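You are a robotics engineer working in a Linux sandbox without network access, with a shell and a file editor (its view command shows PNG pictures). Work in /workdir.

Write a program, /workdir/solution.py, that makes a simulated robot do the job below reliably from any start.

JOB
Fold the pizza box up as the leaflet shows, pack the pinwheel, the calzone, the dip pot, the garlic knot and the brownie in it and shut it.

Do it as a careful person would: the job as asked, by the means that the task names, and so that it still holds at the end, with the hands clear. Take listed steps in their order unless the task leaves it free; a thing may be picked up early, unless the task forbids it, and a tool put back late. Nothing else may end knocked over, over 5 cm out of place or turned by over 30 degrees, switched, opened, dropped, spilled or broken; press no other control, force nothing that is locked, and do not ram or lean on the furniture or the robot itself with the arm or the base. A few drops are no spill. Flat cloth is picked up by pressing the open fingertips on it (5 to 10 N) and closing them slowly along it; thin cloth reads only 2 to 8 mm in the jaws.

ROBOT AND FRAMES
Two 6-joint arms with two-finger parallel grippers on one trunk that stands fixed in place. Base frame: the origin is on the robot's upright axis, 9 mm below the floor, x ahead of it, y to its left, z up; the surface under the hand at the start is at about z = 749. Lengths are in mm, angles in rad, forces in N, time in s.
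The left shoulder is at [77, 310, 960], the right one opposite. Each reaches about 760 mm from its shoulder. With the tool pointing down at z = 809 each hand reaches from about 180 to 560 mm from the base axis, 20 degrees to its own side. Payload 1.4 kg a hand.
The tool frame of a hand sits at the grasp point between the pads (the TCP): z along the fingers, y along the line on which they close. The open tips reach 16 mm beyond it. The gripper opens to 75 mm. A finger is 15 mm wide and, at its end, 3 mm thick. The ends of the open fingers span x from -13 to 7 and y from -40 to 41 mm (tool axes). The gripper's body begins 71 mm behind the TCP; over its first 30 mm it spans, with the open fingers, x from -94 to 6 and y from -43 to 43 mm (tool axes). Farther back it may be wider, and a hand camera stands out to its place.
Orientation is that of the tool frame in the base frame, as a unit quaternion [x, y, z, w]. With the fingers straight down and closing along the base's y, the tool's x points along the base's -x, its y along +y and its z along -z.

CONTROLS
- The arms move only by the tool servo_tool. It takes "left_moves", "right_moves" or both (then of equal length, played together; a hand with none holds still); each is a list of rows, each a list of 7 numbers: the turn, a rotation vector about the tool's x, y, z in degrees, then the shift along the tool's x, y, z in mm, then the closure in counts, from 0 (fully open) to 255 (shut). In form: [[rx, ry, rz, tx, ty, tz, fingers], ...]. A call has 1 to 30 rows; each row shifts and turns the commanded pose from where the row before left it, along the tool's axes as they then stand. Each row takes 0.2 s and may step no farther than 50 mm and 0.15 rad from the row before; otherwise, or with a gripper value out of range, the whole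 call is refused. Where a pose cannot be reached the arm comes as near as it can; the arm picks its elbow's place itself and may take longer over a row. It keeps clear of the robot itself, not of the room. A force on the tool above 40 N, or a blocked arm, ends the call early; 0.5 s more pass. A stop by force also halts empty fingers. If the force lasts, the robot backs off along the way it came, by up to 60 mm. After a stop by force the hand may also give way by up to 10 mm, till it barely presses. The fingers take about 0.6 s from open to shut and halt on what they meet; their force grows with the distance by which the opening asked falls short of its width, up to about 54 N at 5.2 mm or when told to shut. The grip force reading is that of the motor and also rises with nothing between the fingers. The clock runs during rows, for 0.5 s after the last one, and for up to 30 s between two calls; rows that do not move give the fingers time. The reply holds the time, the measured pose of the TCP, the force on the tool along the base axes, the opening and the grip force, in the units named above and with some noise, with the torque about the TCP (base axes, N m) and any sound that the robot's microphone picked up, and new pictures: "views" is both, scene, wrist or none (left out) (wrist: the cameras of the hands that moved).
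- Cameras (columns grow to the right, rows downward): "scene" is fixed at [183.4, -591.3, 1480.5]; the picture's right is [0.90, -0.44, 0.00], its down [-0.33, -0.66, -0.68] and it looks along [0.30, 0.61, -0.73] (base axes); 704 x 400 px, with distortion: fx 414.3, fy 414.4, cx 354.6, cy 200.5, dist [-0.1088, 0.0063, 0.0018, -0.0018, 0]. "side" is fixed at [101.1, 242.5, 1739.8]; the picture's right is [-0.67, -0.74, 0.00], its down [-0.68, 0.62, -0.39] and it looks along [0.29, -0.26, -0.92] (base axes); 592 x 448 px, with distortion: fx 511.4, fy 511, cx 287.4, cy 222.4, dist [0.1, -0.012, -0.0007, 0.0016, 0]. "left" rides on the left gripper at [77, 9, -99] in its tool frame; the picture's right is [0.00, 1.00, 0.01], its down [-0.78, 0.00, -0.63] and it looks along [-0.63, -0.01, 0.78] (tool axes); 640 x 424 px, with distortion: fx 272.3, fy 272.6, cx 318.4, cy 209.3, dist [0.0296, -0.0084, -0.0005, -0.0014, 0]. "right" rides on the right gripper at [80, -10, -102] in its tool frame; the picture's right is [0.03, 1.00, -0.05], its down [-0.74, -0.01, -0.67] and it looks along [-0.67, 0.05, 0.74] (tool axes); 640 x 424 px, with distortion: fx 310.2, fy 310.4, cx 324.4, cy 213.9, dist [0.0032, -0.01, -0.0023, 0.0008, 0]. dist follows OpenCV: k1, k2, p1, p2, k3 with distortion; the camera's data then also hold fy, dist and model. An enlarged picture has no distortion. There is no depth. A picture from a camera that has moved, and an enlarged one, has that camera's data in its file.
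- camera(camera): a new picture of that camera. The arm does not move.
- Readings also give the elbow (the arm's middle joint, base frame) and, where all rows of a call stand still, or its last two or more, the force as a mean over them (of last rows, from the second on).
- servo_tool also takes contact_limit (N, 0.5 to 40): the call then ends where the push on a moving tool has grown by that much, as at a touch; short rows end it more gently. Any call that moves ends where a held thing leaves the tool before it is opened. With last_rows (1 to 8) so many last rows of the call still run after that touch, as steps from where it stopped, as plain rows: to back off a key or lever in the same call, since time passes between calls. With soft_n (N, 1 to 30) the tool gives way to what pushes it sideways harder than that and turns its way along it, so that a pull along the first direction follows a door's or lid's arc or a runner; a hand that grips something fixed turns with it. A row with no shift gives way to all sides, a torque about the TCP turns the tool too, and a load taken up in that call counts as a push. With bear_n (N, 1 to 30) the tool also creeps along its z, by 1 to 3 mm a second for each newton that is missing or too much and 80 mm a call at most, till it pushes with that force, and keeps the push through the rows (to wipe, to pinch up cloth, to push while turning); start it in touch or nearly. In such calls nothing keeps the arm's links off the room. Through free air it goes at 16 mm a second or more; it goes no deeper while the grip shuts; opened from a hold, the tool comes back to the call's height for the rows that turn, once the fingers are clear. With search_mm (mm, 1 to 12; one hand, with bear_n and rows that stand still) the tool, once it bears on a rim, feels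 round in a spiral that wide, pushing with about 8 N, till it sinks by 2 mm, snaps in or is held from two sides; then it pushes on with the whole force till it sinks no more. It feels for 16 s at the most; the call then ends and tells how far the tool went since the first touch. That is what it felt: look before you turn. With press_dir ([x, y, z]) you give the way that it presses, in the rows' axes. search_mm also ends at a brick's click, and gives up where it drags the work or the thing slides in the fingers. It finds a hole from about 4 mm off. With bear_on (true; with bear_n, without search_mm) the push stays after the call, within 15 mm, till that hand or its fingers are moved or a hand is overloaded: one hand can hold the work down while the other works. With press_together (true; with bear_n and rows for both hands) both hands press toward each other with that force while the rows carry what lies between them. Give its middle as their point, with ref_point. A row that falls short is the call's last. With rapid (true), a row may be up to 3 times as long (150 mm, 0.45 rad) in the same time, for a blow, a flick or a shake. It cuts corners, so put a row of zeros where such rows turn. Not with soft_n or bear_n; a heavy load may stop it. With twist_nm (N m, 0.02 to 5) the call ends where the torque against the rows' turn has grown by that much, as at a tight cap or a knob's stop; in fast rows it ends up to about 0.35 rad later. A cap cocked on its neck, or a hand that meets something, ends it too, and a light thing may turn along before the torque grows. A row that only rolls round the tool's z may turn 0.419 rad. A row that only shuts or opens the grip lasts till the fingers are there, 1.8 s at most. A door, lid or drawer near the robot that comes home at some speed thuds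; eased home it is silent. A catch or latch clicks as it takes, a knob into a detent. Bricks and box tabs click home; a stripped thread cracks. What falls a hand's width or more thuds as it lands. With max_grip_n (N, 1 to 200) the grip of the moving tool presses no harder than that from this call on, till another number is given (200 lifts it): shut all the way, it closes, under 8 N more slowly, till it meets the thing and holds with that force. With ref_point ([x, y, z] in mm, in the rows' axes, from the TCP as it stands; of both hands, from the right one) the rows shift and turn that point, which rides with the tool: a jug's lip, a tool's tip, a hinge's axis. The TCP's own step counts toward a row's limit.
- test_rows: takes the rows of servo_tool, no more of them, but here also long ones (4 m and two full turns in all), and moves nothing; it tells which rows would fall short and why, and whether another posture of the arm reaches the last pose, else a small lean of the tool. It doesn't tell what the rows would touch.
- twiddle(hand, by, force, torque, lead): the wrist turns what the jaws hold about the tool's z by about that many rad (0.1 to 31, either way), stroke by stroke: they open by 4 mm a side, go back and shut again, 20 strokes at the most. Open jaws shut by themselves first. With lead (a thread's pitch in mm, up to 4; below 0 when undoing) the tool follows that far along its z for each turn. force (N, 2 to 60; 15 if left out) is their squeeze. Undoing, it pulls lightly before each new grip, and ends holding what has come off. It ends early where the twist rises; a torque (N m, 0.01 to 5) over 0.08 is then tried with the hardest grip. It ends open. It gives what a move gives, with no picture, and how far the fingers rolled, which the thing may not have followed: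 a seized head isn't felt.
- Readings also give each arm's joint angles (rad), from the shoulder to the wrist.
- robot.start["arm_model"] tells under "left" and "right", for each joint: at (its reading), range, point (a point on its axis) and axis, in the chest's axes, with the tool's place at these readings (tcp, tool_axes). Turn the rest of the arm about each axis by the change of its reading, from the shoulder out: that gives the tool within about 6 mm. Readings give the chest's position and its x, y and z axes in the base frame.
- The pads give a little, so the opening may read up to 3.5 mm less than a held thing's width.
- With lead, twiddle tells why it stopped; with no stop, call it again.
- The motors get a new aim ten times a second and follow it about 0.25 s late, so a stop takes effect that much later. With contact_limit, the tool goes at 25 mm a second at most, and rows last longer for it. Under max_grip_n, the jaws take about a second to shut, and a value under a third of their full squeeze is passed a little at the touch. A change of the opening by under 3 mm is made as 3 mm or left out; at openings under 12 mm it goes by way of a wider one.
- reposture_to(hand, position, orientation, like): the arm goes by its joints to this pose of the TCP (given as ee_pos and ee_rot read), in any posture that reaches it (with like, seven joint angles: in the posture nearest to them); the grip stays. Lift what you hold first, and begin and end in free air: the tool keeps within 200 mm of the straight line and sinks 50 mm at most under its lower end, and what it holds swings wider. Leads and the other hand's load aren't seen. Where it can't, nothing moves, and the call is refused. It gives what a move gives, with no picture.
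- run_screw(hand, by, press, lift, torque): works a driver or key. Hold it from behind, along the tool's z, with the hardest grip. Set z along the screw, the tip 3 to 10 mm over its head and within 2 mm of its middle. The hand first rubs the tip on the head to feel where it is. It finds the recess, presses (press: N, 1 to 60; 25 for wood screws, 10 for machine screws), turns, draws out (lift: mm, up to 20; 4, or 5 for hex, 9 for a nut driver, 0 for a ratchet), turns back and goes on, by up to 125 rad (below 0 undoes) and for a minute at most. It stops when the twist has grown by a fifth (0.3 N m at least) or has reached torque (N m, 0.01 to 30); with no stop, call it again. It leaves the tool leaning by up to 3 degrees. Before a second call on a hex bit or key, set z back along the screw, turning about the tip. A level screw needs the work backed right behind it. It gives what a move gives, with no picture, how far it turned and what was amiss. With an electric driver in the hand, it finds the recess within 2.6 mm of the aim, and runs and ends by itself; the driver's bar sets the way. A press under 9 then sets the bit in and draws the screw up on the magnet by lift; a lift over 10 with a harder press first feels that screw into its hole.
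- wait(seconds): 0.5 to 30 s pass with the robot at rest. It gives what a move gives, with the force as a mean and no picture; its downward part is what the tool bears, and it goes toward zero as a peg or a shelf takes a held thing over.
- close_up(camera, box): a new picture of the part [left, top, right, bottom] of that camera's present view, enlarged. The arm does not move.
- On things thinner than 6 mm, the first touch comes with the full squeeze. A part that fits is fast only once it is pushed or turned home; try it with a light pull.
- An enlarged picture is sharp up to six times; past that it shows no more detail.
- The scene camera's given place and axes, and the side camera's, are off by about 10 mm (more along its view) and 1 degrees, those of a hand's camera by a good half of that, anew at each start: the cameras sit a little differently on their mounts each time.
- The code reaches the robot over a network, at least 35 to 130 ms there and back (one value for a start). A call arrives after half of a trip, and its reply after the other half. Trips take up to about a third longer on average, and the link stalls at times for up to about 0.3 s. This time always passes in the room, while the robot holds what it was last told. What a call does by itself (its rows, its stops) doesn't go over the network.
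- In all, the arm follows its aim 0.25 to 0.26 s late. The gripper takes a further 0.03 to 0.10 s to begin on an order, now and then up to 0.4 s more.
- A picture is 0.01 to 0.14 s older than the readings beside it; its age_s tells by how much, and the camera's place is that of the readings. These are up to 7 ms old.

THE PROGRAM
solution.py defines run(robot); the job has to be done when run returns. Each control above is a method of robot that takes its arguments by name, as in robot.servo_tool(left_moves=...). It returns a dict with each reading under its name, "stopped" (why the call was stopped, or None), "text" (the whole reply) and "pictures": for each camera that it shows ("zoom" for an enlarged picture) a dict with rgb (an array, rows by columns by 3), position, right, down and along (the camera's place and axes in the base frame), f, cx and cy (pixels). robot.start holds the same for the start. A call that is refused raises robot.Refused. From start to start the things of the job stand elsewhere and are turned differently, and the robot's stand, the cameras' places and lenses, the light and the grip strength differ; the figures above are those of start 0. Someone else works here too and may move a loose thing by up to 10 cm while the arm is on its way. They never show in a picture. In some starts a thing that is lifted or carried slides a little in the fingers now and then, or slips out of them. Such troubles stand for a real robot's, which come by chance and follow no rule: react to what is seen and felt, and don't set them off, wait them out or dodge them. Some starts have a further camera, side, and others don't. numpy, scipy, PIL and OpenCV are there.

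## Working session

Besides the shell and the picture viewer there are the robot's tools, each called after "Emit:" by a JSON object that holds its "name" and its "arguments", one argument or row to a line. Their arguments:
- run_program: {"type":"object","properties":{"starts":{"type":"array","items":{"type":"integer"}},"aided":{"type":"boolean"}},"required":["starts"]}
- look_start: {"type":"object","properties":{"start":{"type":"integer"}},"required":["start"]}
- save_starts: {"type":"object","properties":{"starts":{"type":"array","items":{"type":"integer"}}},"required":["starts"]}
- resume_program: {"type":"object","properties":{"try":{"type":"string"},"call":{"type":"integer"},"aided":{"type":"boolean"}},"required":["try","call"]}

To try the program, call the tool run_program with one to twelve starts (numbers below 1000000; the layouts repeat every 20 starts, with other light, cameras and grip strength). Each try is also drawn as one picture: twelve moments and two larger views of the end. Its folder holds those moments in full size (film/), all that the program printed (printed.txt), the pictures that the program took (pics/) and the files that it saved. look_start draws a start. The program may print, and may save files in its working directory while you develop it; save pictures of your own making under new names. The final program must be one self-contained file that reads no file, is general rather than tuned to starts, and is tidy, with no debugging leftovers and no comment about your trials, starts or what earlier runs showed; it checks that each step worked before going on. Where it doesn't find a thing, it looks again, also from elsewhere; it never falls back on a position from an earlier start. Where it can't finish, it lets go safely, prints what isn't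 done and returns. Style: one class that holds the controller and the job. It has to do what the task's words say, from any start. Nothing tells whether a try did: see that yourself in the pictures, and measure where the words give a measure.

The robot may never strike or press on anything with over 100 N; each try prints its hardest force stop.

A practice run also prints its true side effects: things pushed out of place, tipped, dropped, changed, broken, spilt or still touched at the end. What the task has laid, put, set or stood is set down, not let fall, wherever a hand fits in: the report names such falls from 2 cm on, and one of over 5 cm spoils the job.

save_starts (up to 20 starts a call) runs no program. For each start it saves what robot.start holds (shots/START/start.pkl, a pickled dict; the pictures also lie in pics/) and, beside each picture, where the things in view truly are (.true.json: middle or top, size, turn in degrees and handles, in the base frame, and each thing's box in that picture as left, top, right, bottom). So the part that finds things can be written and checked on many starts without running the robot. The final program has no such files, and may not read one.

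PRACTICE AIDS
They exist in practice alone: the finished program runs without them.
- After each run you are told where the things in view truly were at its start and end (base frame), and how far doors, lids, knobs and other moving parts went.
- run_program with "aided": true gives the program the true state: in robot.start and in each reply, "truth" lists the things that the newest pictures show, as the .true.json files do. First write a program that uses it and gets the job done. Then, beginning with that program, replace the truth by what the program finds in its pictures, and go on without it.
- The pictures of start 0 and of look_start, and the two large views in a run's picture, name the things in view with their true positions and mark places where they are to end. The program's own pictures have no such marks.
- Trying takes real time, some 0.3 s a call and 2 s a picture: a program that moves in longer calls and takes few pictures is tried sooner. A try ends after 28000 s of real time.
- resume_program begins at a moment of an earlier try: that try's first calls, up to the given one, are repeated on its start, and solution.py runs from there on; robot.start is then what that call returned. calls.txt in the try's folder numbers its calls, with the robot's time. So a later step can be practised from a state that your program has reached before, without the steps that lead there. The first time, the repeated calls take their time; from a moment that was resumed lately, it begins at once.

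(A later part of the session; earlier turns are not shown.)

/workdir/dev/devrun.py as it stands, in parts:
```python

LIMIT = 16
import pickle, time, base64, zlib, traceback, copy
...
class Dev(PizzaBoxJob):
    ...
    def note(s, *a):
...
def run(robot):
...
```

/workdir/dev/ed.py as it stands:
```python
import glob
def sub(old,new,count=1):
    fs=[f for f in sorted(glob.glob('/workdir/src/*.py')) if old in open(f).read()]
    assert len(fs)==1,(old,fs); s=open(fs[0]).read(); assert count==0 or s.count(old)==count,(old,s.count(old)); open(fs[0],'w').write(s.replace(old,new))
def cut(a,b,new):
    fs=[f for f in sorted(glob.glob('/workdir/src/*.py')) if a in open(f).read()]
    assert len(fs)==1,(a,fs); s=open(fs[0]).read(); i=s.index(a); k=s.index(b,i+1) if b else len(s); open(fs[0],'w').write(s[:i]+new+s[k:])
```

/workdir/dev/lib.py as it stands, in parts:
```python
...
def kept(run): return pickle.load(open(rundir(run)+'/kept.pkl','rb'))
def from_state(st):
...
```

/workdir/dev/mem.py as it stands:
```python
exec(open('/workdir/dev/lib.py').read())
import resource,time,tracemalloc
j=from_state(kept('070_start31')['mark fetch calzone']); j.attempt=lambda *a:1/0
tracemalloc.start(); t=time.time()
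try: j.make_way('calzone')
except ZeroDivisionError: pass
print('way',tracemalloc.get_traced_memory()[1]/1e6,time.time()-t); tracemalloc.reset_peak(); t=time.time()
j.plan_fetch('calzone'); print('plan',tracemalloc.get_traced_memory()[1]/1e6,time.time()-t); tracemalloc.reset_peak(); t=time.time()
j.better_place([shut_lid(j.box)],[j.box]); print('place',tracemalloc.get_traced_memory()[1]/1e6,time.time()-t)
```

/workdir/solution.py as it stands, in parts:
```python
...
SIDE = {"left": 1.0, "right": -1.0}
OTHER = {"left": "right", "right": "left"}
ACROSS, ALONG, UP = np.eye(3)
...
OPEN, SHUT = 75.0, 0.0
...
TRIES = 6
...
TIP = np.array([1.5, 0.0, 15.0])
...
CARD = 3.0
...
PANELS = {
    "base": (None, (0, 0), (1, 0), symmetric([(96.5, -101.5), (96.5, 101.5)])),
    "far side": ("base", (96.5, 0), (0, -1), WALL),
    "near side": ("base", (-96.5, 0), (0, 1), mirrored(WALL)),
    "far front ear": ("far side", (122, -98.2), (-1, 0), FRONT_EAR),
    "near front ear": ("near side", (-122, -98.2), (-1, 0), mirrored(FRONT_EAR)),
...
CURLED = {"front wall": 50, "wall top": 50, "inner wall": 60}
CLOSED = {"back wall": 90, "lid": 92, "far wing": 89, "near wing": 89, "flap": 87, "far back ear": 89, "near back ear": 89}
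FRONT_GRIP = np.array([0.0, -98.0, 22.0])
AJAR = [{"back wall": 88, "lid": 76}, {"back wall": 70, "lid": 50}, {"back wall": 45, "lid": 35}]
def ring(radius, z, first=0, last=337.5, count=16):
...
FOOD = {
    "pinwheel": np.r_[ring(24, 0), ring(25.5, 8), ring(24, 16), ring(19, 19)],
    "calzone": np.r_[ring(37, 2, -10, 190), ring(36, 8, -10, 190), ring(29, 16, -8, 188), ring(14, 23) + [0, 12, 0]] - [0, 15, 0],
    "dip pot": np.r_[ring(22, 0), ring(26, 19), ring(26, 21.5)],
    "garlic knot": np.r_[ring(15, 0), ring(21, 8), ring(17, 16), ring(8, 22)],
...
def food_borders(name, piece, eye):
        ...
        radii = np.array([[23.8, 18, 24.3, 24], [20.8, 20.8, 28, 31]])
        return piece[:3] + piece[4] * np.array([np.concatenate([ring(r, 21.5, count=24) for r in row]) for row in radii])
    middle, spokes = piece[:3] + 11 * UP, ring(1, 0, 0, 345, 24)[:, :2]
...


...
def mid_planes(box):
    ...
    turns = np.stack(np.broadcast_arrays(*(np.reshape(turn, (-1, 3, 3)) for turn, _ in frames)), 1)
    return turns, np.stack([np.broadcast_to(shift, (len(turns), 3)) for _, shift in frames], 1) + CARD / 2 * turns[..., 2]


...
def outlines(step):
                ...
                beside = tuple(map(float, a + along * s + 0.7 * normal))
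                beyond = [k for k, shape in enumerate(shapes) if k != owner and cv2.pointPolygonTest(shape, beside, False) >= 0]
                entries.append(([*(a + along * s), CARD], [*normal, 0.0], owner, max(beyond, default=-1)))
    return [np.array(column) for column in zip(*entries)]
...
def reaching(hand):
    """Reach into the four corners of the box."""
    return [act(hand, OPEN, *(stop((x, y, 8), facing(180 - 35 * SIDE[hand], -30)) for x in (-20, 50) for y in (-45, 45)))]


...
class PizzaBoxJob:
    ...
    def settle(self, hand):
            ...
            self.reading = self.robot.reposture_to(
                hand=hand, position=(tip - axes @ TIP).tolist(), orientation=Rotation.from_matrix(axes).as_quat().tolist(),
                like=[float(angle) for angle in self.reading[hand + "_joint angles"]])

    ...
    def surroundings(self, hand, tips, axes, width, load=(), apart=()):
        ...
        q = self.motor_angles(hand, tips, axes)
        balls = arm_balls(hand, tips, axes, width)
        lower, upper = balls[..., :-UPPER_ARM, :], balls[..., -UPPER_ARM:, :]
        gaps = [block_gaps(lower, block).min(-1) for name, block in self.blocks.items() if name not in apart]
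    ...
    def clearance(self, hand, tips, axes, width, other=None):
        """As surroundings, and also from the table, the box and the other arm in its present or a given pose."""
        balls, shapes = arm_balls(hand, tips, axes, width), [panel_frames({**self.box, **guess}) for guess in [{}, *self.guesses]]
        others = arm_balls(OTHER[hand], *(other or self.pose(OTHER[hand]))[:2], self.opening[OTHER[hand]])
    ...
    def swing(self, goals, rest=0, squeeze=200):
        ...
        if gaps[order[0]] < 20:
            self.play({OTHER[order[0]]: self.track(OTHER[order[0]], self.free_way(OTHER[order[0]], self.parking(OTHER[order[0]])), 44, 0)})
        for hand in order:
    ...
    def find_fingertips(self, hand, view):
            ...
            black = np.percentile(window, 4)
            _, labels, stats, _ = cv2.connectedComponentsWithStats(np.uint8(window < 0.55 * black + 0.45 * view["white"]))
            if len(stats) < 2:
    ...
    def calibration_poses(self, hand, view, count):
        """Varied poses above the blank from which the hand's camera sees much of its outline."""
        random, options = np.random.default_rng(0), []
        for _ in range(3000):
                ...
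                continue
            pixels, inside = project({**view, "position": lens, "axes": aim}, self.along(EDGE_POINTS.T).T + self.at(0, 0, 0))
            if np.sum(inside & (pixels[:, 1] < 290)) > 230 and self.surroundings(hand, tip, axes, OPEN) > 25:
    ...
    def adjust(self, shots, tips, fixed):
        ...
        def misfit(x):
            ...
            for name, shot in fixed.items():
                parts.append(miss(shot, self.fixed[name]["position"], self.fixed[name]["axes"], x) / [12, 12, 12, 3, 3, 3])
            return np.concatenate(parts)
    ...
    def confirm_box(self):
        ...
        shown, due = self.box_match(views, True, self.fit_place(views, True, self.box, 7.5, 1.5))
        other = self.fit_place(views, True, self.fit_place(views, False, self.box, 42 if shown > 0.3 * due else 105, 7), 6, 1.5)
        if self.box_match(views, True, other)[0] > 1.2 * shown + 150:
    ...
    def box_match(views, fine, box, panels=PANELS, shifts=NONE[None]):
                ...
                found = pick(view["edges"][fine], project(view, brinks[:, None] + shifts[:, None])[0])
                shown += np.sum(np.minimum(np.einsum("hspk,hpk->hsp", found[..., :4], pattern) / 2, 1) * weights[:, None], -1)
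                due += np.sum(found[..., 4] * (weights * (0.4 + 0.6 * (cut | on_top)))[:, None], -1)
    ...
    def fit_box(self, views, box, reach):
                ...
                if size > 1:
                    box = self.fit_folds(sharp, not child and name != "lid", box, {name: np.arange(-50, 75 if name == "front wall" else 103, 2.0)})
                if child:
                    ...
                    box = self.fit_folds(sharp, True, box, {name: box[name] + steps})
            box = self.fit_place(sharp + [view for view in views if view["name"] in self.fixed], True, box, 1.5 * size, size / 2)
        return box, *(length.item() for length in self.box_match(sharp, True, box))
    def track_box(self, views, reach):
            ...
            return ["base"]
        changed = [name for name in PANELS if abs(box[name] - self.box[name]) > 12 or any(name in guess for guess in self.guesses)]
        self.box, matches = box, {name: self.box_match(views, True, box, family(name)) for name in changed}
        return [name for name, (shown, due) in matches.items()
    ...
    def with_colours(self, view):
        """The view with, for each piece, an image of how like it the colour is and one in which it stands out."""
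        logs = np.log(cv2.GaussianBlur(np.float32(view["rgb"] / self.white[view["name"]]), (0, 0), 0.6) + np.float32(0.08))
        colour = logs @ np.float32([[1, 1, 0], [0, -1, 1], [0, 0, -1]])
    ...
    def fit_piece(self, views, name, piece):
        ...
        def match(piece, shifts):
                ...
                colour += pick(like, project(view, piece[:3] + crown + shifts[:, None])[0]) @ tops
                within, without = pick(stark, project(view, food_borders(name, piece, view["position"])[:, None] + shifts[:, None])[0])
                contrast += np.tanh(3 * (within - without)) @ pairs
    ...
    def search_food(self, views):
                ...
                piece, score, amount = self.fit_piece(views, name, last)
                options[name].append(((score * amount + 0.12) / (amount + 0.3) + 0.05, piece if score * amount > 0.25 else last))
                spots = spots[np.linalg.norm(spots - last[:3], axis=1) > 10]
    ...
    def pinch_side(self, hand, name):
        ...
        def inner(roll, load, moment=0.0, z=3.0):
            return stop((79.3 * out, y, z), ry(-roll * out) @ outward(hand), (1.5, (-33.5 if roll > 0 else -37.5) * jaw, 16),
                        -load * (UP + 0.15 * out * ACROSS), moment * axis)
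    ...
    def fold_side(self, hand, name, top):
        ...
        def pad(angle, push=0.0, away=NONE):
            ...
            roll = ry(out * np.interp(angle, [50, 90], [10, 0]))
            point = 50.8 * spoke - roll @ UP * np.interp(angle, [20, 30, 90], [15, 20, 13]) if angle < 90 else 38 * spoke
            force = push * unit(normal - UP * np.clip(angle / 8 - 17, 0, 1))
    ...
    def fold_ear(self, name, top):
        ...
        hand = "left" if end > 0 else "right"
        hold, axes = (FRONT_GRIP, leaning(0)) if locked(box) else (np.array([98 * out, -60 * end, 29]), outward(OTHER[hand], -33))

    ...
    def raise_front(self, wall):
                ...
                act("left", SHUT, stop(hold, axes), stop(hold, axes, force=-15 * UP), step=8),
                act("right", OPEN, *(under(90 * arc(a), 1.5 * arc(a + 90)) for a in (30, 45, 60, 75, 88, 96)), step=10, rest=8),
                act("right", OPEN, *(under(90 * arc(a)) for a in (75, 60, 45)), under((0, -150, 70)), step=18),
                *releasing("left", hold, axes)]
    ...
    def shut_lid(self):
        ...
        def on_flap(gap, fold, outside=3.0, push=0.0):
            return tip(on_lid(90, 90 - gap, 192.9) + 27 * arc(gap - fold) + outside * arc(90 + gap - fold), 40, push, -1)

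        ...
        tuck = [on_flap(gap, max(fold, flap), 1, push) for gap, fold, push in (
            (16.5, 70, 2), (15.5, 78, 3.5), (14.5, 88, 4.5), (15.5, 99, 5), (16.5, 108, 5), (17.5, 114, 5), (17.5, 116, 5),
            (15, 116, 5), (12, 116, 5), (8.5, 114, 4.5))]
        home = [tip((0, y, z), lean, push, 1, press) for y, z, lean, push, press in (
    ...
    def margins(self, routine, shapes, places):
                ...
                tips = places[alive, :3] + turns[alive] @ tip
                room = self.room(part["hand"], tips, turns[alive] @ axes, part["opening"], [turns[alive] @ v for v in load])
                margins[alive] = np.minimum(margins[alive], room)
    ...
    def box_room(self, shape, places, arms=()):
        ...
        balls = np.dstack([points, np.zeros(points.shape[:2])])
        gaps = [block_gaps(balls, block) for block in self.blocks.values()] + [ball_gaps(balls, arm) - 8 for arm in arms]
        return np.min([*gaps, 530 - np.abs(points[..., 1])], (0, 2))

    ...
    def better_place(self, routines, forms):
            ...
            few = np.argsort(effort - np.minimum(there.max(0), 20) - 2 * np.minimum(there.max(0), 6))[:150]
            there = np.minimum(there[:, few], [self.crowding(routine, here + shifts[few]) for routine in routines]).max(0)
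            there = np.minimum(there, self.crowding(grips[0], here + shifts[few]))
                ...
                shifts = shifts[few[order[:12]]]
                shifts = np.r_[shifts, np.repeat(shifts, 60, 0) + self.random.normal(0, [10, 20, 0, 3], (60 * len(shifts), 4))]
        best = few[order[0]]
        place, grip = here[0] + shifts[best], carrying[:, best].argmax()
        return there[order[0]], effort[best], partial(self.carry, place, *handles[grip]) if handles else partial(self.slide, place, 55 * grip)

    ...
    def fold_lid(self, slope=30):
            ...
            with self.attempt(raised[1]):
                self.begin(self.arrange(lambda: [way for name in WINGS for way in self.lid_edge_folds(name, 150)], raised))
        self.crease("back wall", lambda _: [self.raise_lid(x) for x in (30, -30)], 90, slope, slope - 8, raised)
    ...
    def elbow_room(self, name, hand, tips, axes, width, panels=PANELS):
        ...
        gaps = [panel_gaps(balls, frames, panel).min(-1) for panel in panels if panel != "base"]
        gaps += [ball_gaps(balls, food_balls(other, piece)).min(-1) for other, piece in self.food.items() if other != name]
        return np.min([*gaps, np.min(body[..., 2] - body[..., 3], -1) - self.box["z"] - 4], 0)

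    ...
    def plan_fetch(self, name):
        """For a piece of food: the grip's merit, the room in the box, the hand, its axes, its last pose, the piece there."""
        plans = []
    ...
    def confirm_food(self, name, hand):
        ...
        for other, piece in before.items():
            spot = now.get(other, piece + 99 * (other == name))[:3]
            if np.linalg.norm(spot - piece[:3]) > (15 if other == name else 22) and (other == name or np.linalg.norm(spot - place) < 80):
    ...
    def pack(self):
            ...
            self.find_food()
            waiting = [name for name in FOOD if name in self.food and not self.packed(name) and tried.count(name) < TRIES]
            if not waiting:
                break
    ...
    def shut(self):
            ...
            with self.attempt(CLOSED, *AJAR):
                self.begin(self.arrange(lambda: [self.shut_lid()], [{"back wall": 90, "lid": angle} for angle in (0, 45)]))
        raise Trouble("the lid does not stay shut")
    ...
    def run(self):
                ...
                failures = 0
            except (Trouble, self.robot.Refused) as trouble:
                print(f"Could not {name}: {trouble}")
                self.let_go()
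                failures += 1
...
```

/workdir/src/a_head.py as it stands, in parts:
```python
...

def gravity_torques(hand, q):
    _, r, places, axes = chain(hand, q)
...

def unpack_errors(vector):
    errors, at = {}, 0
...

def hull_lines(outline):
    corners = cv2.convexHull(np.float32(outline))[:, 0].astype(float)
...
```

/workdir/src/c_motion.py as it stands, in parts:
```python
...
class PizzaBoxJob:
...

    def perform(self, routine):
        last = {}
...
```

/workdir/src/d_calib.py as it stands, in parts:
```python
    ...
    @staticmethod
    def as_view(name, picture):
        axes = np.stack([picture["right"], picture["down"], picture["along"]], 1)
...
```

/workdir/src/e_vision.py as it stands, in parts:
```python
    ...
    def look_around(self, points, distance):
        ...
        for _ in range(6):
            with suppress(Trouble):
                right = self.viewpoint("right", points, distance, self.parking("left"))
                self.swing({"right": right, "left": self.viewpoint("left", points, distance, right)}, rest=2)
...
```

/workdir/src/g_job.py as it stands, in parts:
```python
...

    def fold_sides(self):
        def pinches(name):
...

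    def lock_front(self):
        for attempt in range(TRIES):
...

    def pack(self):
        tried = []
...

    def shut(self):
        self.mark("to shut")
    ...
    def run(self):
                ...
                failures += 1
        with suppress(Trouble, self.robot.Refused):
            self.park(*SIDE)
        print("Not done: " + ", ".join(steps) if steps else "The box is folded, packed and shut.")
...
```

```bash
cd /workdir && cat >> dev/ed.py <<'E'
def lines(start,count,new):
    """Replace count lines from the one that holds start."""
    fs=[f for f in sorted(glob.glob('/workdir/src/*.py')) if start in open(f).read()]
    assert len(fs)==1,(start,fs); L=open(fs[0]).read().split('\n'); ks=[k for k,l in enumerate(L) if start in l]; assert len(ks)==1,(start,ks); k=ks[0]
    pad=' '*(len(L[k])-len(L[k].lstrip())); L[k:k+count]=[pad+l if l else l for l in new.split('\n')]; open(fs[0],'w').write('\n'.join(L))
E
cat > /tmp/e.py <<'E'
exec(open('/workdir/dev/ed.py').read())
lines('CLOSED = {',2,'''CLOSED = {"back wall": 90, "lid": 92, "far wing": 89, "near wing": 89, "flap": 87,
          "far back ear": 89, "near back ear": 89}''')
lines('"calzone": np.r_[ring(37',2,'''"calzone": np.r_[ring(37, 2, -10, 190), ring(36, 8, -10, 190), ring(29, 16, -8, 188),
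                 ring(14, 23) + [0, 12, 0]] - [0, 15, 0],''')
lines('return piece[:3] + piece[4] * np.array([np.conc',2,'''rims = [np.concatenate([ring(radius, 21.5, count=24) for radius in row]) for row in radii]
return piece[:3] + piece[4] * np.array(rims)''')
lines('return turns, np.stack([np.broadcast_to(shift',2,'''shifts = np.stack([np.broadcast_to(shift, (len(turns), 3)) for _, shift in frames], 1)
return turns, shifts + CARD / 2 * turns[..., 2]''')
lines('beyond = [k for k, shape in enumerate(shapes)',2,'''beyond = [k for k, shape in enumerate(shapes)
          if k != owner and cv2.pointPolygonTest(shape, beside, False) >= 0]''')
lines('"""Reach into the four corners',3,'''"""Reach into the four corners of the box."""
axes = facing(180 - 35 * SIDE[hand], -30)
return [act(hand, OPEN, *(stop((x, y, 8), axes) for x in (-20, 50) for y in (-45, 45)))]''')
lines('hand=hand, position=(tip - axes @ TIP)',2,'''hand=hand, position=(tip - axes @ TIP).tolist(),
orientation=Rotation.from_matrix(axes).as_quat().tolist(),''')
lines('balls, shapes = arm_balls(hand, tips, axes, width)',2,'''balls = arm_balls(hand, tips, axes, width)
shapes = [panel_frames({**self.box, **guess}) for guess in [{}, *self.guesses]]''')
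lines('self.play({OTHER[order[0]]',1,'''hand = OTHER[order[0]]
self.play({hand: self.track(hand, self.free_way(hand, self.parking(hand)), 44, 0)})''')
lines('_, labels, stats, _ = cv2.conn',2,'''dark = np.uint8(window < 0.55 * black + 0.45 * view["white"])
_, labels, stats, _ = cv2.connectedComponentsWithStats(dark)''')
lines('pixels, inside = project({**view, "position": lens, "axes": aim},',2,'''pixels, inside = project({**view, "position": lens, "axes": aim}, outline)''')
lines('random, options = np.random.default_rng(0), []',1,'random, outline, options = np.random.default_rng(0), folded(self.box), []')
lines('parts.append(miss(shot, self.fixed[name]',2,'''given = self.fixed[name]
parts.append(miss(shot, given["position"], given["axes"], x) / [12, 12, 12, 3, 3, 3])''')
lines('other = self.fit_place(views, True, self.fit_place',2,'''other = self.fit_place(views, False, self.box, 42 if shown > 0.3 * due else 105, 7)
other = self.fit_place(views, True, other, 6, 1.5)''')
lines('shown += np.sum(np.minimum(np.einsum',2,'''likeness = np.minimum(np.einsum("hspk,hpk->hsp", found[..., :4], pattern) / 2, 1)
shown += np.sum(likeness * weights[:, None], -1)''')
lines('box = self.fit_folds(sharp, not child',2,'''sweep = np.arange(-50, 75 if name == "front wall" else 103, 2.0)
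box = self.fit_folds(sharp, not child and name != "lid", box, {name: sweep})''')
lines('box = self.fit_place(sharp + [view',2,'''steady = [view for view in views if view["name"] in self.fixed]
box = self.fit_place(sharp + steady, True, box, 1.5 * size, size / 2)''')
lines('changed = [name for name in PANELS if abs',2,'''changed = [name for name in PANELS
           if abs(box[name] - self.box[name]) > 12 or any(name in guess for guess in self.guesses)]''')
lines('logs = np.log(cv2.GaussianBlur(np.float32(view["rgb"]',3,'''shares = cv2.GaussianBlur(np.float32(view["rgb"] / self.white[view["name"]]), (0, 0), 0.6)
colour = np.log(shares + np.float32(0.08)) @ np.float32([[1, 1, 0], [0, -1, 1], [0, 0, -1]])''')
lines('within, without = pick(stark',2,'''borders = food_borders(name, piece, view["position"])
within, without = pick(stark, project(view, borders[:, None] + shifts[:, None])[0])''')
lines('options[name].append(((score * amount + 0.12)',2,'''trust = (score * amount + 0.12) / (amount + 0.3) + 0.05
options[name].append((trust, piece if score * amount > 0.25 else last))''')
lines('return stop((79.3 * out, y, z), ry(-roll',3,'''contact = (1.5, (-33.5 if roll > 0 else -37.5) * jaw, 16)
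return stop((79.3 * out, y, z), ry(-roll * out) @ outward(hand), contact,
            -load * (UP + 0.15 * out * ACROSS), moment * axis)''')
lines('point = 50.8 * spoke - roll @ UP',2,'''overlap = np.interp(angle, [20, 30, 90], [15, 20, 13])
point = 50.8 * spoke - overlap * roll @ UP if angle < 90 else 38 * spoke''')
lines('hold, axes = (FRONT_GRIP, leaning(0)) if locked(box)',2,'''hold, axes = np.array([98 * out, -60 * end, 29]), outward(OTHER[hand], -33)
if locked(self.box):
    hold, axes = FRONT_GRIP, leaning(0)''')
lines('act("right", OPEN, *(under(90 * arc(a), 1.5',2,'''act("right", OPEN, *(under(90 * arc(a), 1.5 * arc(a + 90)) for a in (30, 45, 60, 75, 88, 96)),
    step=10, rest=8),''')
lines('return tip(on_lid(90, 90 - gap, 192.9)',2,'''point = on_lid(90, 90 - gap, 192.9) + 27 * arc(gap - fold) + outside * arc(90 + gap - fold)
return tip(point, 40, push, -1)''')
lines('(16.5, 70, 2), (15.5, 78, 3.5)',3,'''(16.5, 70, 2), (15.5, 78, 3.5), (14.5, 88, 4.5), (15.5, 99, 5), (16.5, 108, 5),
(17.5, 114, 5), (17.5, 116, 5), (15, 116, 5), (12, 116, 5), (8.5, 114, 4.5))]''')
lines('room = self.room(part["hand"], tips, turns[alive]',2,'''load = [turns[alive] @ vector for vector in load]
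room = self.room(part["hand"], tips, turns[alive] @ axes, part["opening"], load)''')
lines('gaps = [block_gaps(balls, block) for block in self.blocks.values()] +',2,'''gaps = [block_gaps(balls, block) for block in self.blocks.values()]
gaps += [ball_gaps(balls, arm) - 8 for arm in arms]''')
lines('there = np.minimum(there[:, few],',2,'''between_arms = [self.crowding(routine, here + shifts[few]) for routine in routines]
there = np.minimum(there[:, few], between_arms).max(0)''')
lines('shifts = np.r_[shifts,',2,'''nudges = self.random.normal(0, [10, 20, 0, 3], (60 * len(shifts), 4))
shifts = np.r_[shifts, np.repeat(shifts, 60, 0) + nudges]''')
lines('return there[order[0]], effort[best], partial',1,'''move_there = partial(self.carry, place, *handles[grip]) if handles else partial(self.slide, place, 55 * grip)
return there[order[0]], effort[best], move_there''')
lines('self.begin(self.arrange(lambda: [way for name in WINGS',2,'''self.begin(self.arrange(lambda: sum((self.lid_edge_folds(name, 150) for name in WINGS), []), raised))''')
lines('gaps += [ball_gaps(balls, food_balls(other, piece)).min(-1)',2,'''gaps += [ball_gaps(balls, food_balls(other, piece)).min(-1)
         for other, piece in self.food.items() if other != name]''')
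lines('"""For a piece of food: the grip',1,'''"""The best way to fetch a piece of food.

Gives the grip's merit, the room in the box, the hand, its axes, its last pose and the piece as set down.
"""''')
lines('spot = now.get(other, piece + 99',3,'''spot = now.get(other, piece)[:3]
shift = np.linalg.norm(spot - piece[:3])
gone = other == name and (name not in now or shift > 15)
if gone or shift > 22 and np.linalg.norm(spot - place) < 80:
    raise Trouble(f"the {other} has been moved")''')
lines('waiting = [name for name in FOOD if name in self.food',2,'''waiting = [name for name in FOOD
           if name in self.food and not self.packed(name) and tried.count(name) < TRIES]''')
lines('self.begin(self.arrange(lambda: [self.shut_lid()],',2,'''swung = [{"back wall": 90, "lid": angle} for angle in (0, 45)]
self.begin(self.arrange(lambda: [self.shut_lid()], swung))''')
sub('''            except (Trouble, self.robot.Refused) as trouble:
                print(f"Could not {name}: {trouble}")
''','''            except Exception as trouble:
                print(f"Could not {name}: {trouble}")
                self.note("STEP FAILED", __import__("traceback").format_exc()[-400:])
''')
E
python3 /tmp/e.py; cat > dev/lint.py <<'E'
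import ast,symtable,builtins,re
src=open('/workdir/solution.py').read(); top=symtable.symtable(src,'s','exec'); G={s.get_name() for s in top.get_symbols() if s.is_assigned() or s.is_imported() or s.is_namespace()}
def walk(t):
    for s in t.get_symbols():
        if s.is_global() and s.is_referenced() and s.get_name() not in G and not hasattr(builtins,s.get_name()): print('undefined',s.get_name(),t.get_name())
    for c in t.get_children(): walk(c)
walk(top); tree=ast.parse(src)
loads={n.id for n in ast.walk(tree) if isinstance(n,ast.Name) and isinstance(n.ctx,ast.Load)}; attrs={n.attr for n in ast.walk(tree) if isinstance(n,ast.Attribute) and isinstance(n.ctx,ast.Load)}
print('unused globals',G-loads-{'run'})
C=[n for n in tree.body if isinstance(n,ast.ClassDef)][-1]; M={f.name for f in C.body if isinstance(f,ast.FunctionDef)}
stored={n.attr for n in ast.walk(C) if isinstance(n,ast.Attribute) and isinstance(n.ctx,ast.Store)}
print('unused methods',(M|stored)-attrs-{'__init__'}, 'unknown',set(re.findall(r'self\.(\w+)',src))-M-stored)
print('no doc',[f.name for f in [*tree.body,*C.body] if isinstance(f,ast.FunctionDef) and not ast.get_docstring(f) and f.end_lineno-f.lineno>2])
for f in ast.walk(tree):
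    if isinstance(f,ast.FunctionDef):
        l={n.id for n in ast.walk(f) if isinstance(n,ast.Name) and isinstance(n.ctx,ast.Load)}; s={n.id for n in ast.walk(f) if isinstance(n,ast.Name) and isinstance(n.ctx,ast.Store)}|{a.arg for a in f.args.args}
        if s-l-{'_','self'}: print('unused',f.name,s-l-{'_','self'})
print('long',[i+1 for i,l in enumerate(src.split('\n')) if len(l)>120])
E
python3 build.py final; python3 dev/lint.py; grep -n "def \w*" -o dev/prim.py | paste -s
```

```text
unused globals {'_'}
unused methods set() unknown set()
no doc ['gravity_torques', 'unpack_errors', 'hull_lines', '__init__', 'perform', 'as_view', 'fold_sides', 'lock_front', 'pack', 'shut', 'run']
long []
3:def from_truth	10:def res	14:def truebox
```

```bash
cd /workdir && cat > /tmp/e.py <<'E'
exec(open('/workdir/dev/ed.py').read())
for head,doc in (('def gravity_torques(hand, q):','The torques (N m) with which the arm\'s weight loads its joints.'),
 ('def unpack_errors(vector):','The errors of an arm by name, from a vector of multiples of their expected sizes.'),
 ('def hull_lines(outline):','The outward normals of an outline\'s convex hull, and how far out each side lies.'),
 ('    def perform(self, routine):','Go through the acts of a routine with the box where it stands.'),
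 ('    def as_view(name, picture):','A picture with its camera\'s data in the form that project takes.'),
 ('    def fold_sides(self):','Raise both sides, first the one that has more room.'),
 ('    def lock_front(self):','Raise the front wall, roll it over the ears and press its tabs into their slots.'),
 ('    def pack(self):','Put the food in the box piece by piece, and see after each where all of them are.'),
 ('    def shut(self):','Close the lid till it is seen to lie level.')):
    pad=' '*(head.index('def')+4); sub(head+'\n',f'{head}\n{pad}"""{doc}"""\n')
sub('''            with suppress(Trouble):
                tip, axes = self.pose(hand)''','''            with suppress(Trouble, self.robot.Refused):
                tip, axes = self.pose(hand)''')
E
python3 /tmp/e.py; cat > dev/x8.py <<'E'
def experiment(j):
    j.fixed.pop('side',None); j.run()
E
sed -i 's/^LIMIT = 16/LIMIT = 24/' dev/devrun.py; sed -i 's/shut_lid(j.box)/j.shut_lid()/' dev/mem.py; cat > dev/smoke.py <<'E'
exec(open('/workdir/dev/lib.py').read())
new=dict(globals()); old={}
exec(''.join(open(f).read() for f in sorted(glob.glob('/workdir/old/src_073/*.py'))),old)
j=from_state(kept('073_start41')['mark flap']); j0=from_state(kept('073_start41')['mark cal'])
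def same(a,b): return len(a)==len(b) and all(len(x['stops'])==len(y['stops']) and all(np.allclose(u,v) for s,t in zip(x['stops'],y['stops']) for u,v in zip(s,t)) and {**x,'stops':0}=={**y,'stops':0} for x,y in zip(a,b))
for j in (j,j0):
  b=j.box
  print(same(j.pinch_side('left','far side'),old['pinch_side']('left','far side',b)),same(j.fold_side('left','far side',147),old['fold_side']('left','far side',b,147)),same(j.fold_ear('far back ear',147),old['fold_ear']('far back ear',b,147)),same(j.raise_front(1),old['raise_front'](1)),same(j.roll_front(1),old['roll_front'](1,b)),same(j.raise_lid(1),old['raise_lid'](b,1)),same(j.fold_lid_edge('flap',118,12),old['fold_lid_edge']('flap',b,118,12)),same(j.shut_lid(),old['shut_lid'](b)),same(reaching('left'),old['reaching']('left')))
E
python3 dev/smoke.py; python3 dev/mem.py | tail -1; python3 build.py x8
```

```text
True True True True True True True True True
True True True True True True True True True
place 124.860908 4.629668951034546
```

Emit:
{"name": "run_program", "arguments": {
  "starts": [40,51,45,47,48,49,54,55,56,58,72,73],
  "aided": true
}}

```text
start 40: the program ran to its end; ended at 1644 s after 1473 calls; force stops 0; side effects: none; picture: runs/075_start40/film.png
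truly, at the start (base frame, mm): pizza box middle [368.0, -115.0, 750.0], turned 14.0 degrees; pinwheel middle [584.0, 22.0, 762.0], turned -78.0 degrees; pizza box inside top [367.0, -113.0, 752.0], turned 14.0 degrees; calzone middle [562.0, 102.0, 765.0], turned -93.0 degrees; dip pot middle [540.0, 186.0, 763.0], turned 161.0 degrees; garlic knot middle [577.0, -154.0, 764.0], turned -28.0 degrees; brownie middle [578.0, -53.0, 764.0], turned 168.0 degrees; pizza box left side middle [249.0, -145.0, 750.0], turned to 0.0 degrees (shut 90.0, open 0.0); pizza box back wall middle [336.0, 9.0, 750.0], turned to -0.0 degrees (shut 90.0, open 0.0); pizza box left back ear middle [218.0, -22.0, 750.0], turned to 0.0 degrees (shut 90.0, open 0.0); pizza box front wall middle [400.0, -238.0, 750.0], turned to -0.0 degrees (shut 90.0, open 0.0); pizza box left front ear middle [281.0, -269.0, 750.0], turned to -0.0 degrees (shut 90.0, open 0.0); pizza box left lid wing middle [196.0, 102.0, 750.0], turned to 0.0 degrees (shut 90.0, open 0.0); pizza box lid middle [305.0, 127.0, 750.0], turned to 0.0 degrees (shut 90.0, open 0.0); pizza box wall top middle [407.0, -266.0, 750.0], turned to -0.0 degrees (shut 90.0, open 0.0); pizza box right side middle [486.0, -84.0, 750.0], turned to 0.0 degrees (shut 90.0, open 0.0)
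truly, at the end (base frame, mm): pizza box middle [385.0, -135.0, 750.0], turned 7.0 degrees; pinwheel middle [433.0, -76.0, 761.0], turned -4.0 degrees; pizza box inside top [385.0, -134.0, 752.0], turned 7.0 degrees; calzone middle [332.0, -85.0, 764.0], turned 32.0 degrees; dip pot middle [340.0, -162.0, 762.0], turned -114.0 degrees; garlic knot middle [448.0, -174.0, 763.0], turned -15.0 degrees; brownie middle [406.0, -136.0, 763.0], turned 83.0 degrees; pizza box left front ear middle [330.0, -241.0, 776.0], turned to 89.6 degrees (shut 90.0, open 0.0); pizza box wall top middle [397.0, -233.0, 802.0], turned to 82.3 degrees (shut 90.0, open 0.0); pizza box front wall middle [398.0, -236.0, 776.0], turned to 89.5 degrees (shut 90.0, open 0.0); pizza box inner wall middle [397.0, -229.0, 777.0], turned to 96.8 degrees (shut 90.0, open 0.0); pizza box lid flap middle [396.0, -225.0, 776.0], turned to 86.3 degrees (shut 90.0, open 0.0); pizza box left side middle [289.0, -147.0, 776.0], turned to 89.7 degrees (shut 90.0, open 0.0); pizza box right front ear middle [464.0, -225.0, 776.0], turned to 89.6 degrees (shut 90.0, open 0.0); pizza box left lid wing middle [293.0, -143.0, 779.0], turned to 89.2 degrees (shut 90.0, open 0.0)
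truly, parts that move: pizza box left side turns from 90 (shut) to 0 (open) degrees: 0 at the start, 0 to 148.8 on the way, 89.7 at the end; pizza box back wall turns from 90 (shut) to 0 (open) degrees: -0 at the start, -1.2 to 90.5 on the way, 87.6 at the end; pizza box left back ear turns from 90 (shut) to 0 (open) degrees: 0 at the start, -36.8 to 155.3 on the way, 89.5 at the end; pizza box front wall turns from 90 (shut) to 0 (open) degrees: -0 at the start, -0 to 90.5 on the way, 89.5 at the end; pizza box left front ear turns from 90 (shut) to 0 (open) degrees: -0 at the start, -36.8 to 161.6 on the way, 89.6 at the end; pizza box left lid wing turns from 90 (shut) to 0 (open) degrees: 0 at the start, 0 to 153.5 on the way, 89.2 at the end; pizza box lid turns from 90 (shut) to 0 (open) degrees: 0 at the start, -2.4 to 93.5 on the way, 93.5 at the end; pizza box wall top turns from 90 (shut) to 0 (open) degrees: -0 at the start, -0 to 98.5 on the way, 82.3 at the end
The box is folded, packed and shut.

start 51: the program ran to its end; ended at 1692 s after 1496 calls; force stops 0; side effects: none; picture: runs/075_start51/film.png
truly, at the start (base frame, mm): pizza box middle [371.0, -123.0, 739.0], turned -12.0 degrees; pinwheel middle [600.0, -138.0, 752.0], turned -144.0 degrees; pizza box inside top [371.0, -122.0, 741.0], turned -12.0 degrees; calzone middle [628.0, -80.0, 752.0], turned -29.0 degrees; dip pot middle [645.0, -12.0, 753.0], turned -134.0 degrees; garlic knot middle [596.0, -296.0, 754.0], turned -2.0 degrees; brownie middle [611.0, -204.0, 752.0], turned 30.0 degrees; pizza box wall top middle [338.0, -276.0, 739.0], turned to -0.0 degrees (shut 90.0, open 0.0); pizza box inner wall middle [332.0, -304.0, 739.0], turned to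 0.0 degrees (shut 90.0, open 0.0); pizza box front wall middle [344.0, -248.0, 739.0], turned to -0.0 degrees (shut 90.0, open 0.0); pizza box right front ear middle [463.0, -274.0, 739.0], turned to -0.0 degrees (shut 90.0, open 0.0); pizza box left front ear middle [224.0, -222.0, 739.0], turned to -0.0 degrees (shut 90.0, open 0.0); pizza box right side middle [490.0, -149.0, 739.0], turned to 0.0 degrees (shut 90.0, open 0.0); pizza box lid flap middle [448.0, 235.0, 739.0], turned to 0.0 degrees (shut 90.0, open 0.0); pizza box left side middle [251.0, -98.0, 739.0], turned to 0.0 degrees (shut 90.0, open 0.0); baking tray middle [610.0, -148.0, 741.0], turned -101.0 degrees
truly, at the end (base frame, mm): pizza box middle [337.0, -231.0, 739.0], turned -6.0 degrees; pinwheel middle [395.0, -184.0, 751.0], turned 176.0 degrees; pizza box inside top [337.0, -229.0, 741.0], turned -6.0 degrees; calzone middle [301.0, -172.0, 751.0], turned 7.0 degrees; dip pot middle [378.0, -286.0, 752.0], turned 142.0 degrees; garlic knot middle [272.0, -267.0, 753.0], turned -4.0 degrees; brownie middle [324.0, -241.0, 751.0], turned -21.0 degrees; pizza box wall top middle [326.0, -329.0, 791.0], turned to 81.1 degrees (shut 90.0, open 0.0); pizza box left front ear middle [259.0, -322.0, 764.0], turned to 89.6 degrees (shut 90.0, open 0.0); pizza box front wall middle [325.0, -332.0, 765.0], turned to 89.5 degrees (shut 90.0, open 0.0); pizza box inner wall middle [326.0, -325.0, 766.0], turned to 98.0 degrees (shut 90.0, open 0.0); pizza box lid flap middle [327.0, -321.0, 765.0], turned to 86.1 degrees (shut 90.0, open 0.0); pizza box right front ear middle [393.0, -336.0, 765.0], turned to 89.6 degrees (shut 90.0, open 0.0); pizza box left side middle [241.0, -221.0, 765.0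], turned to 90.4 degrees (shut 90.0, open 0.0); pizza box lid middle [337.0, -224.0, 788.0], turned to 93.6 degrees (shut 90.0, open 0.0); pizza box left lid wing middle [245.0, -217.0, 768.0], turned to 89.2 degrees (shut 90.0, open 0.0)
truly, parts that move: pizza box wall top turns from 90 (shut) to 0 (open) degrees: -0 at the start, -0 to 98 on the way, 81.1 at the end; pizza box inner wall turns from 90 (shut) to 0 (open) degrees: 0 at the start, 0 to 109.8 on the way, 98 at the end; pizza box front wall turns from 90 (shut) to 0 (open) degrees: -0 at the start, -0 to 90.5 on the way, 89.5 at the end; pizza box right front ear turns from 90 (shut) to 0 (open) degrees: -0 at the start, -35.6 to 159.9 on the way, 89.6 at the end; pizza box left front ear turns from 90 (shut) to 0 (open) degrees: -0 at the start, -30.5 to 157.9 on the way, 89.6 at the end; pizza box right side turns from 90 (shut) to 0 (open) degrees: 0 at the start, 0 to 148.5 on the way, 89.8 at the end; pizza box lid flap turns from 90 (shut) to 0 (open) degrees: 0 at the start, -18.6 to 118.2 on the way, 86.1 at the end; pizza box left side turns from 90 (shut) to 0 (open) degrees: 0 at the start, 0 to 147.5 on the way, 90.4 at the end
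The box is folded, packed and shut.

start 45: the program ran to its end; ended at 1835 s after 1641 calls; force stops 0; side effects: none; picture: runs/075_start45/film.png
truly, at the start (base frame, mm): pizza box middle [319.0, -13.0, 743.0], turned 2.0 degrees; pinwheel middle [537.0, 182.0, 755.0], turned -94.0 degrees; pizza box inside top [319.0, -11.0, 745.0], turned 2.0 degrees; calzone middle [544.0, 102.0, 758.0], turned 160.0 degrees; dip pot middle [545.0, -138.0, 756.0], turned 140.0 degrees; garlic knot middle [526.0, -40.0, 759.0], turned 19.0 degrees; brownie middle [557.0, 39.0, 758.0], turned 166.0 degrees; pizza box front wall middle [324.0, -140.0, 743.0], turned to -0.0 degrees (shut 90.0, open 0.0); pizza box wall top middle [326.0, -169.0, 743.0], turned to -0.0 degrees (shut 90.0, open 0.0); pizza box inner wall middle [327.0, -197.0, 743.0], turned to 0.0 degrees (shut 90.0, open 0.0); pizza box left front ear middle [203.0, -145.0, 743.0], turned to -0.0 degrees (shut 90.0, open 0.0); pizza box back wall middle [314.0, 114.0, 743.0], turned to -0.0 degrees (shut 90.0, open 0.0); pizza box right front ear middle [446.0, -135.0, 743.0], turned to -0.0 degrees (shut 90.0, open 0.0); pizza box left side middle [197.0, -18.0, 743.0], turned to 0.0 degrees (shut 90.0, open 0.0); pizza box lid middle [309.0, 236.0, 743.0], turned to 0.0 degrees (shut 90.0, open 0.0); pizza box left back ear middle [192.0, 109.0, 743.0], turned to 0.0 degrees (shut 90.0, open 0.0)
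truly, at the end (base frame, mm): pizza box middle [364.0, -135.0, 743.0], turned 12.0 degrees; pinwheel middle [299.0, -90.0, 755.0], turned -2.0 degrees; pizza box inside top [364.0, -134.0, 745.0], turned 12.0 degrees; calzone middle [397.0, -76.0, 757.0], turned -149.0 degrees; dip pot middle [320.0, -194.0, 755.0], turned -75.0 degrees; garlic knot middle [431.0, -166.0, 758.0], turned 59.0 degrees; brownie middle [365.0, -141.0, 757.0], turned -168.0 degrees; pizza box left front ear middle [319.0, -245.0, 769.0], turned to 89.6 degrees (shut 90.0, open 0.0); pizza box wall top middle [384.0, -232.0, 795.0], turned to 81.1 degrees (shut 90.0, open 0.0); pizza box front wall middle [385.0, -235.0, 769.0], turned to 89.5 degrees (shut 90.0, open 0.0); pizza box inner wall middle [383.0, -228.0, 770.0], turned to 98.0 degrees (shut 90.0, open 0.0); pizza box lid flap middle [383.0, -224.0, 768.0], turned to 86.6 degrees (shut 90.0, open 0.0); dinner fork middle [406.0, -753.0, 714.0], turned 5.0 degrees; pizza box left side middle [270.0, -155.0, 769.0], turned to 90.6 degrees (shut 90.0, open 0.0); pizza box left lid wing middle [273.0, -151.0, 772.0], turned to 89.9 degrees (shut 90.0, open 0.0)
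truly, parts that move: pizza box front wall turns from 90 (shut) to 0 (open) degrees: -0 at the start, -0.3 to 90.6 on the way, 89.5 at the end; pizza box wall top turns from 90 (shut) to 0 (open) degrees: -0 at the start, -0.1 to 98.4 on the way, 81.1 at the end; pizza box inner wall turns from 90 (shut) to 0 (open) degrees: 0 at the start, -0.1 to 111 on the way, 98 at the end; pizza box left front ear turns from 90 (shut) to 0 (open) degrees: -0 at the start, -27.9 to 155.5 on the way, 89.6 at the end; pizza box back wall turns from 90 (shut) to 0 (open) degrees: -0 at the start, -1.5 to 90.5 on the way, 88.2 at the end; pizza box right front ear turns from 90 (shut) to 0 (open) degrees: -0 at the start, -34.2 to 160.8 on the way, 89.6 at the end; pizza box left side turns from 90 (shut) to 0 (open) degrees: 0 at the start, 0 to 146.8 on the way, 90.6 at the end; pizza box lid turns from 90 (shut) to 0 (open) degrees: 0 at the start, -2.9 to 93.3 on the way, 93.3 at the end
The box is folded, packed and shut.

start 47: the program ran to its end; ended at 1586 s after 1470 calls; force stops 0; side effects: none; picture: runs/075_start47/film.png
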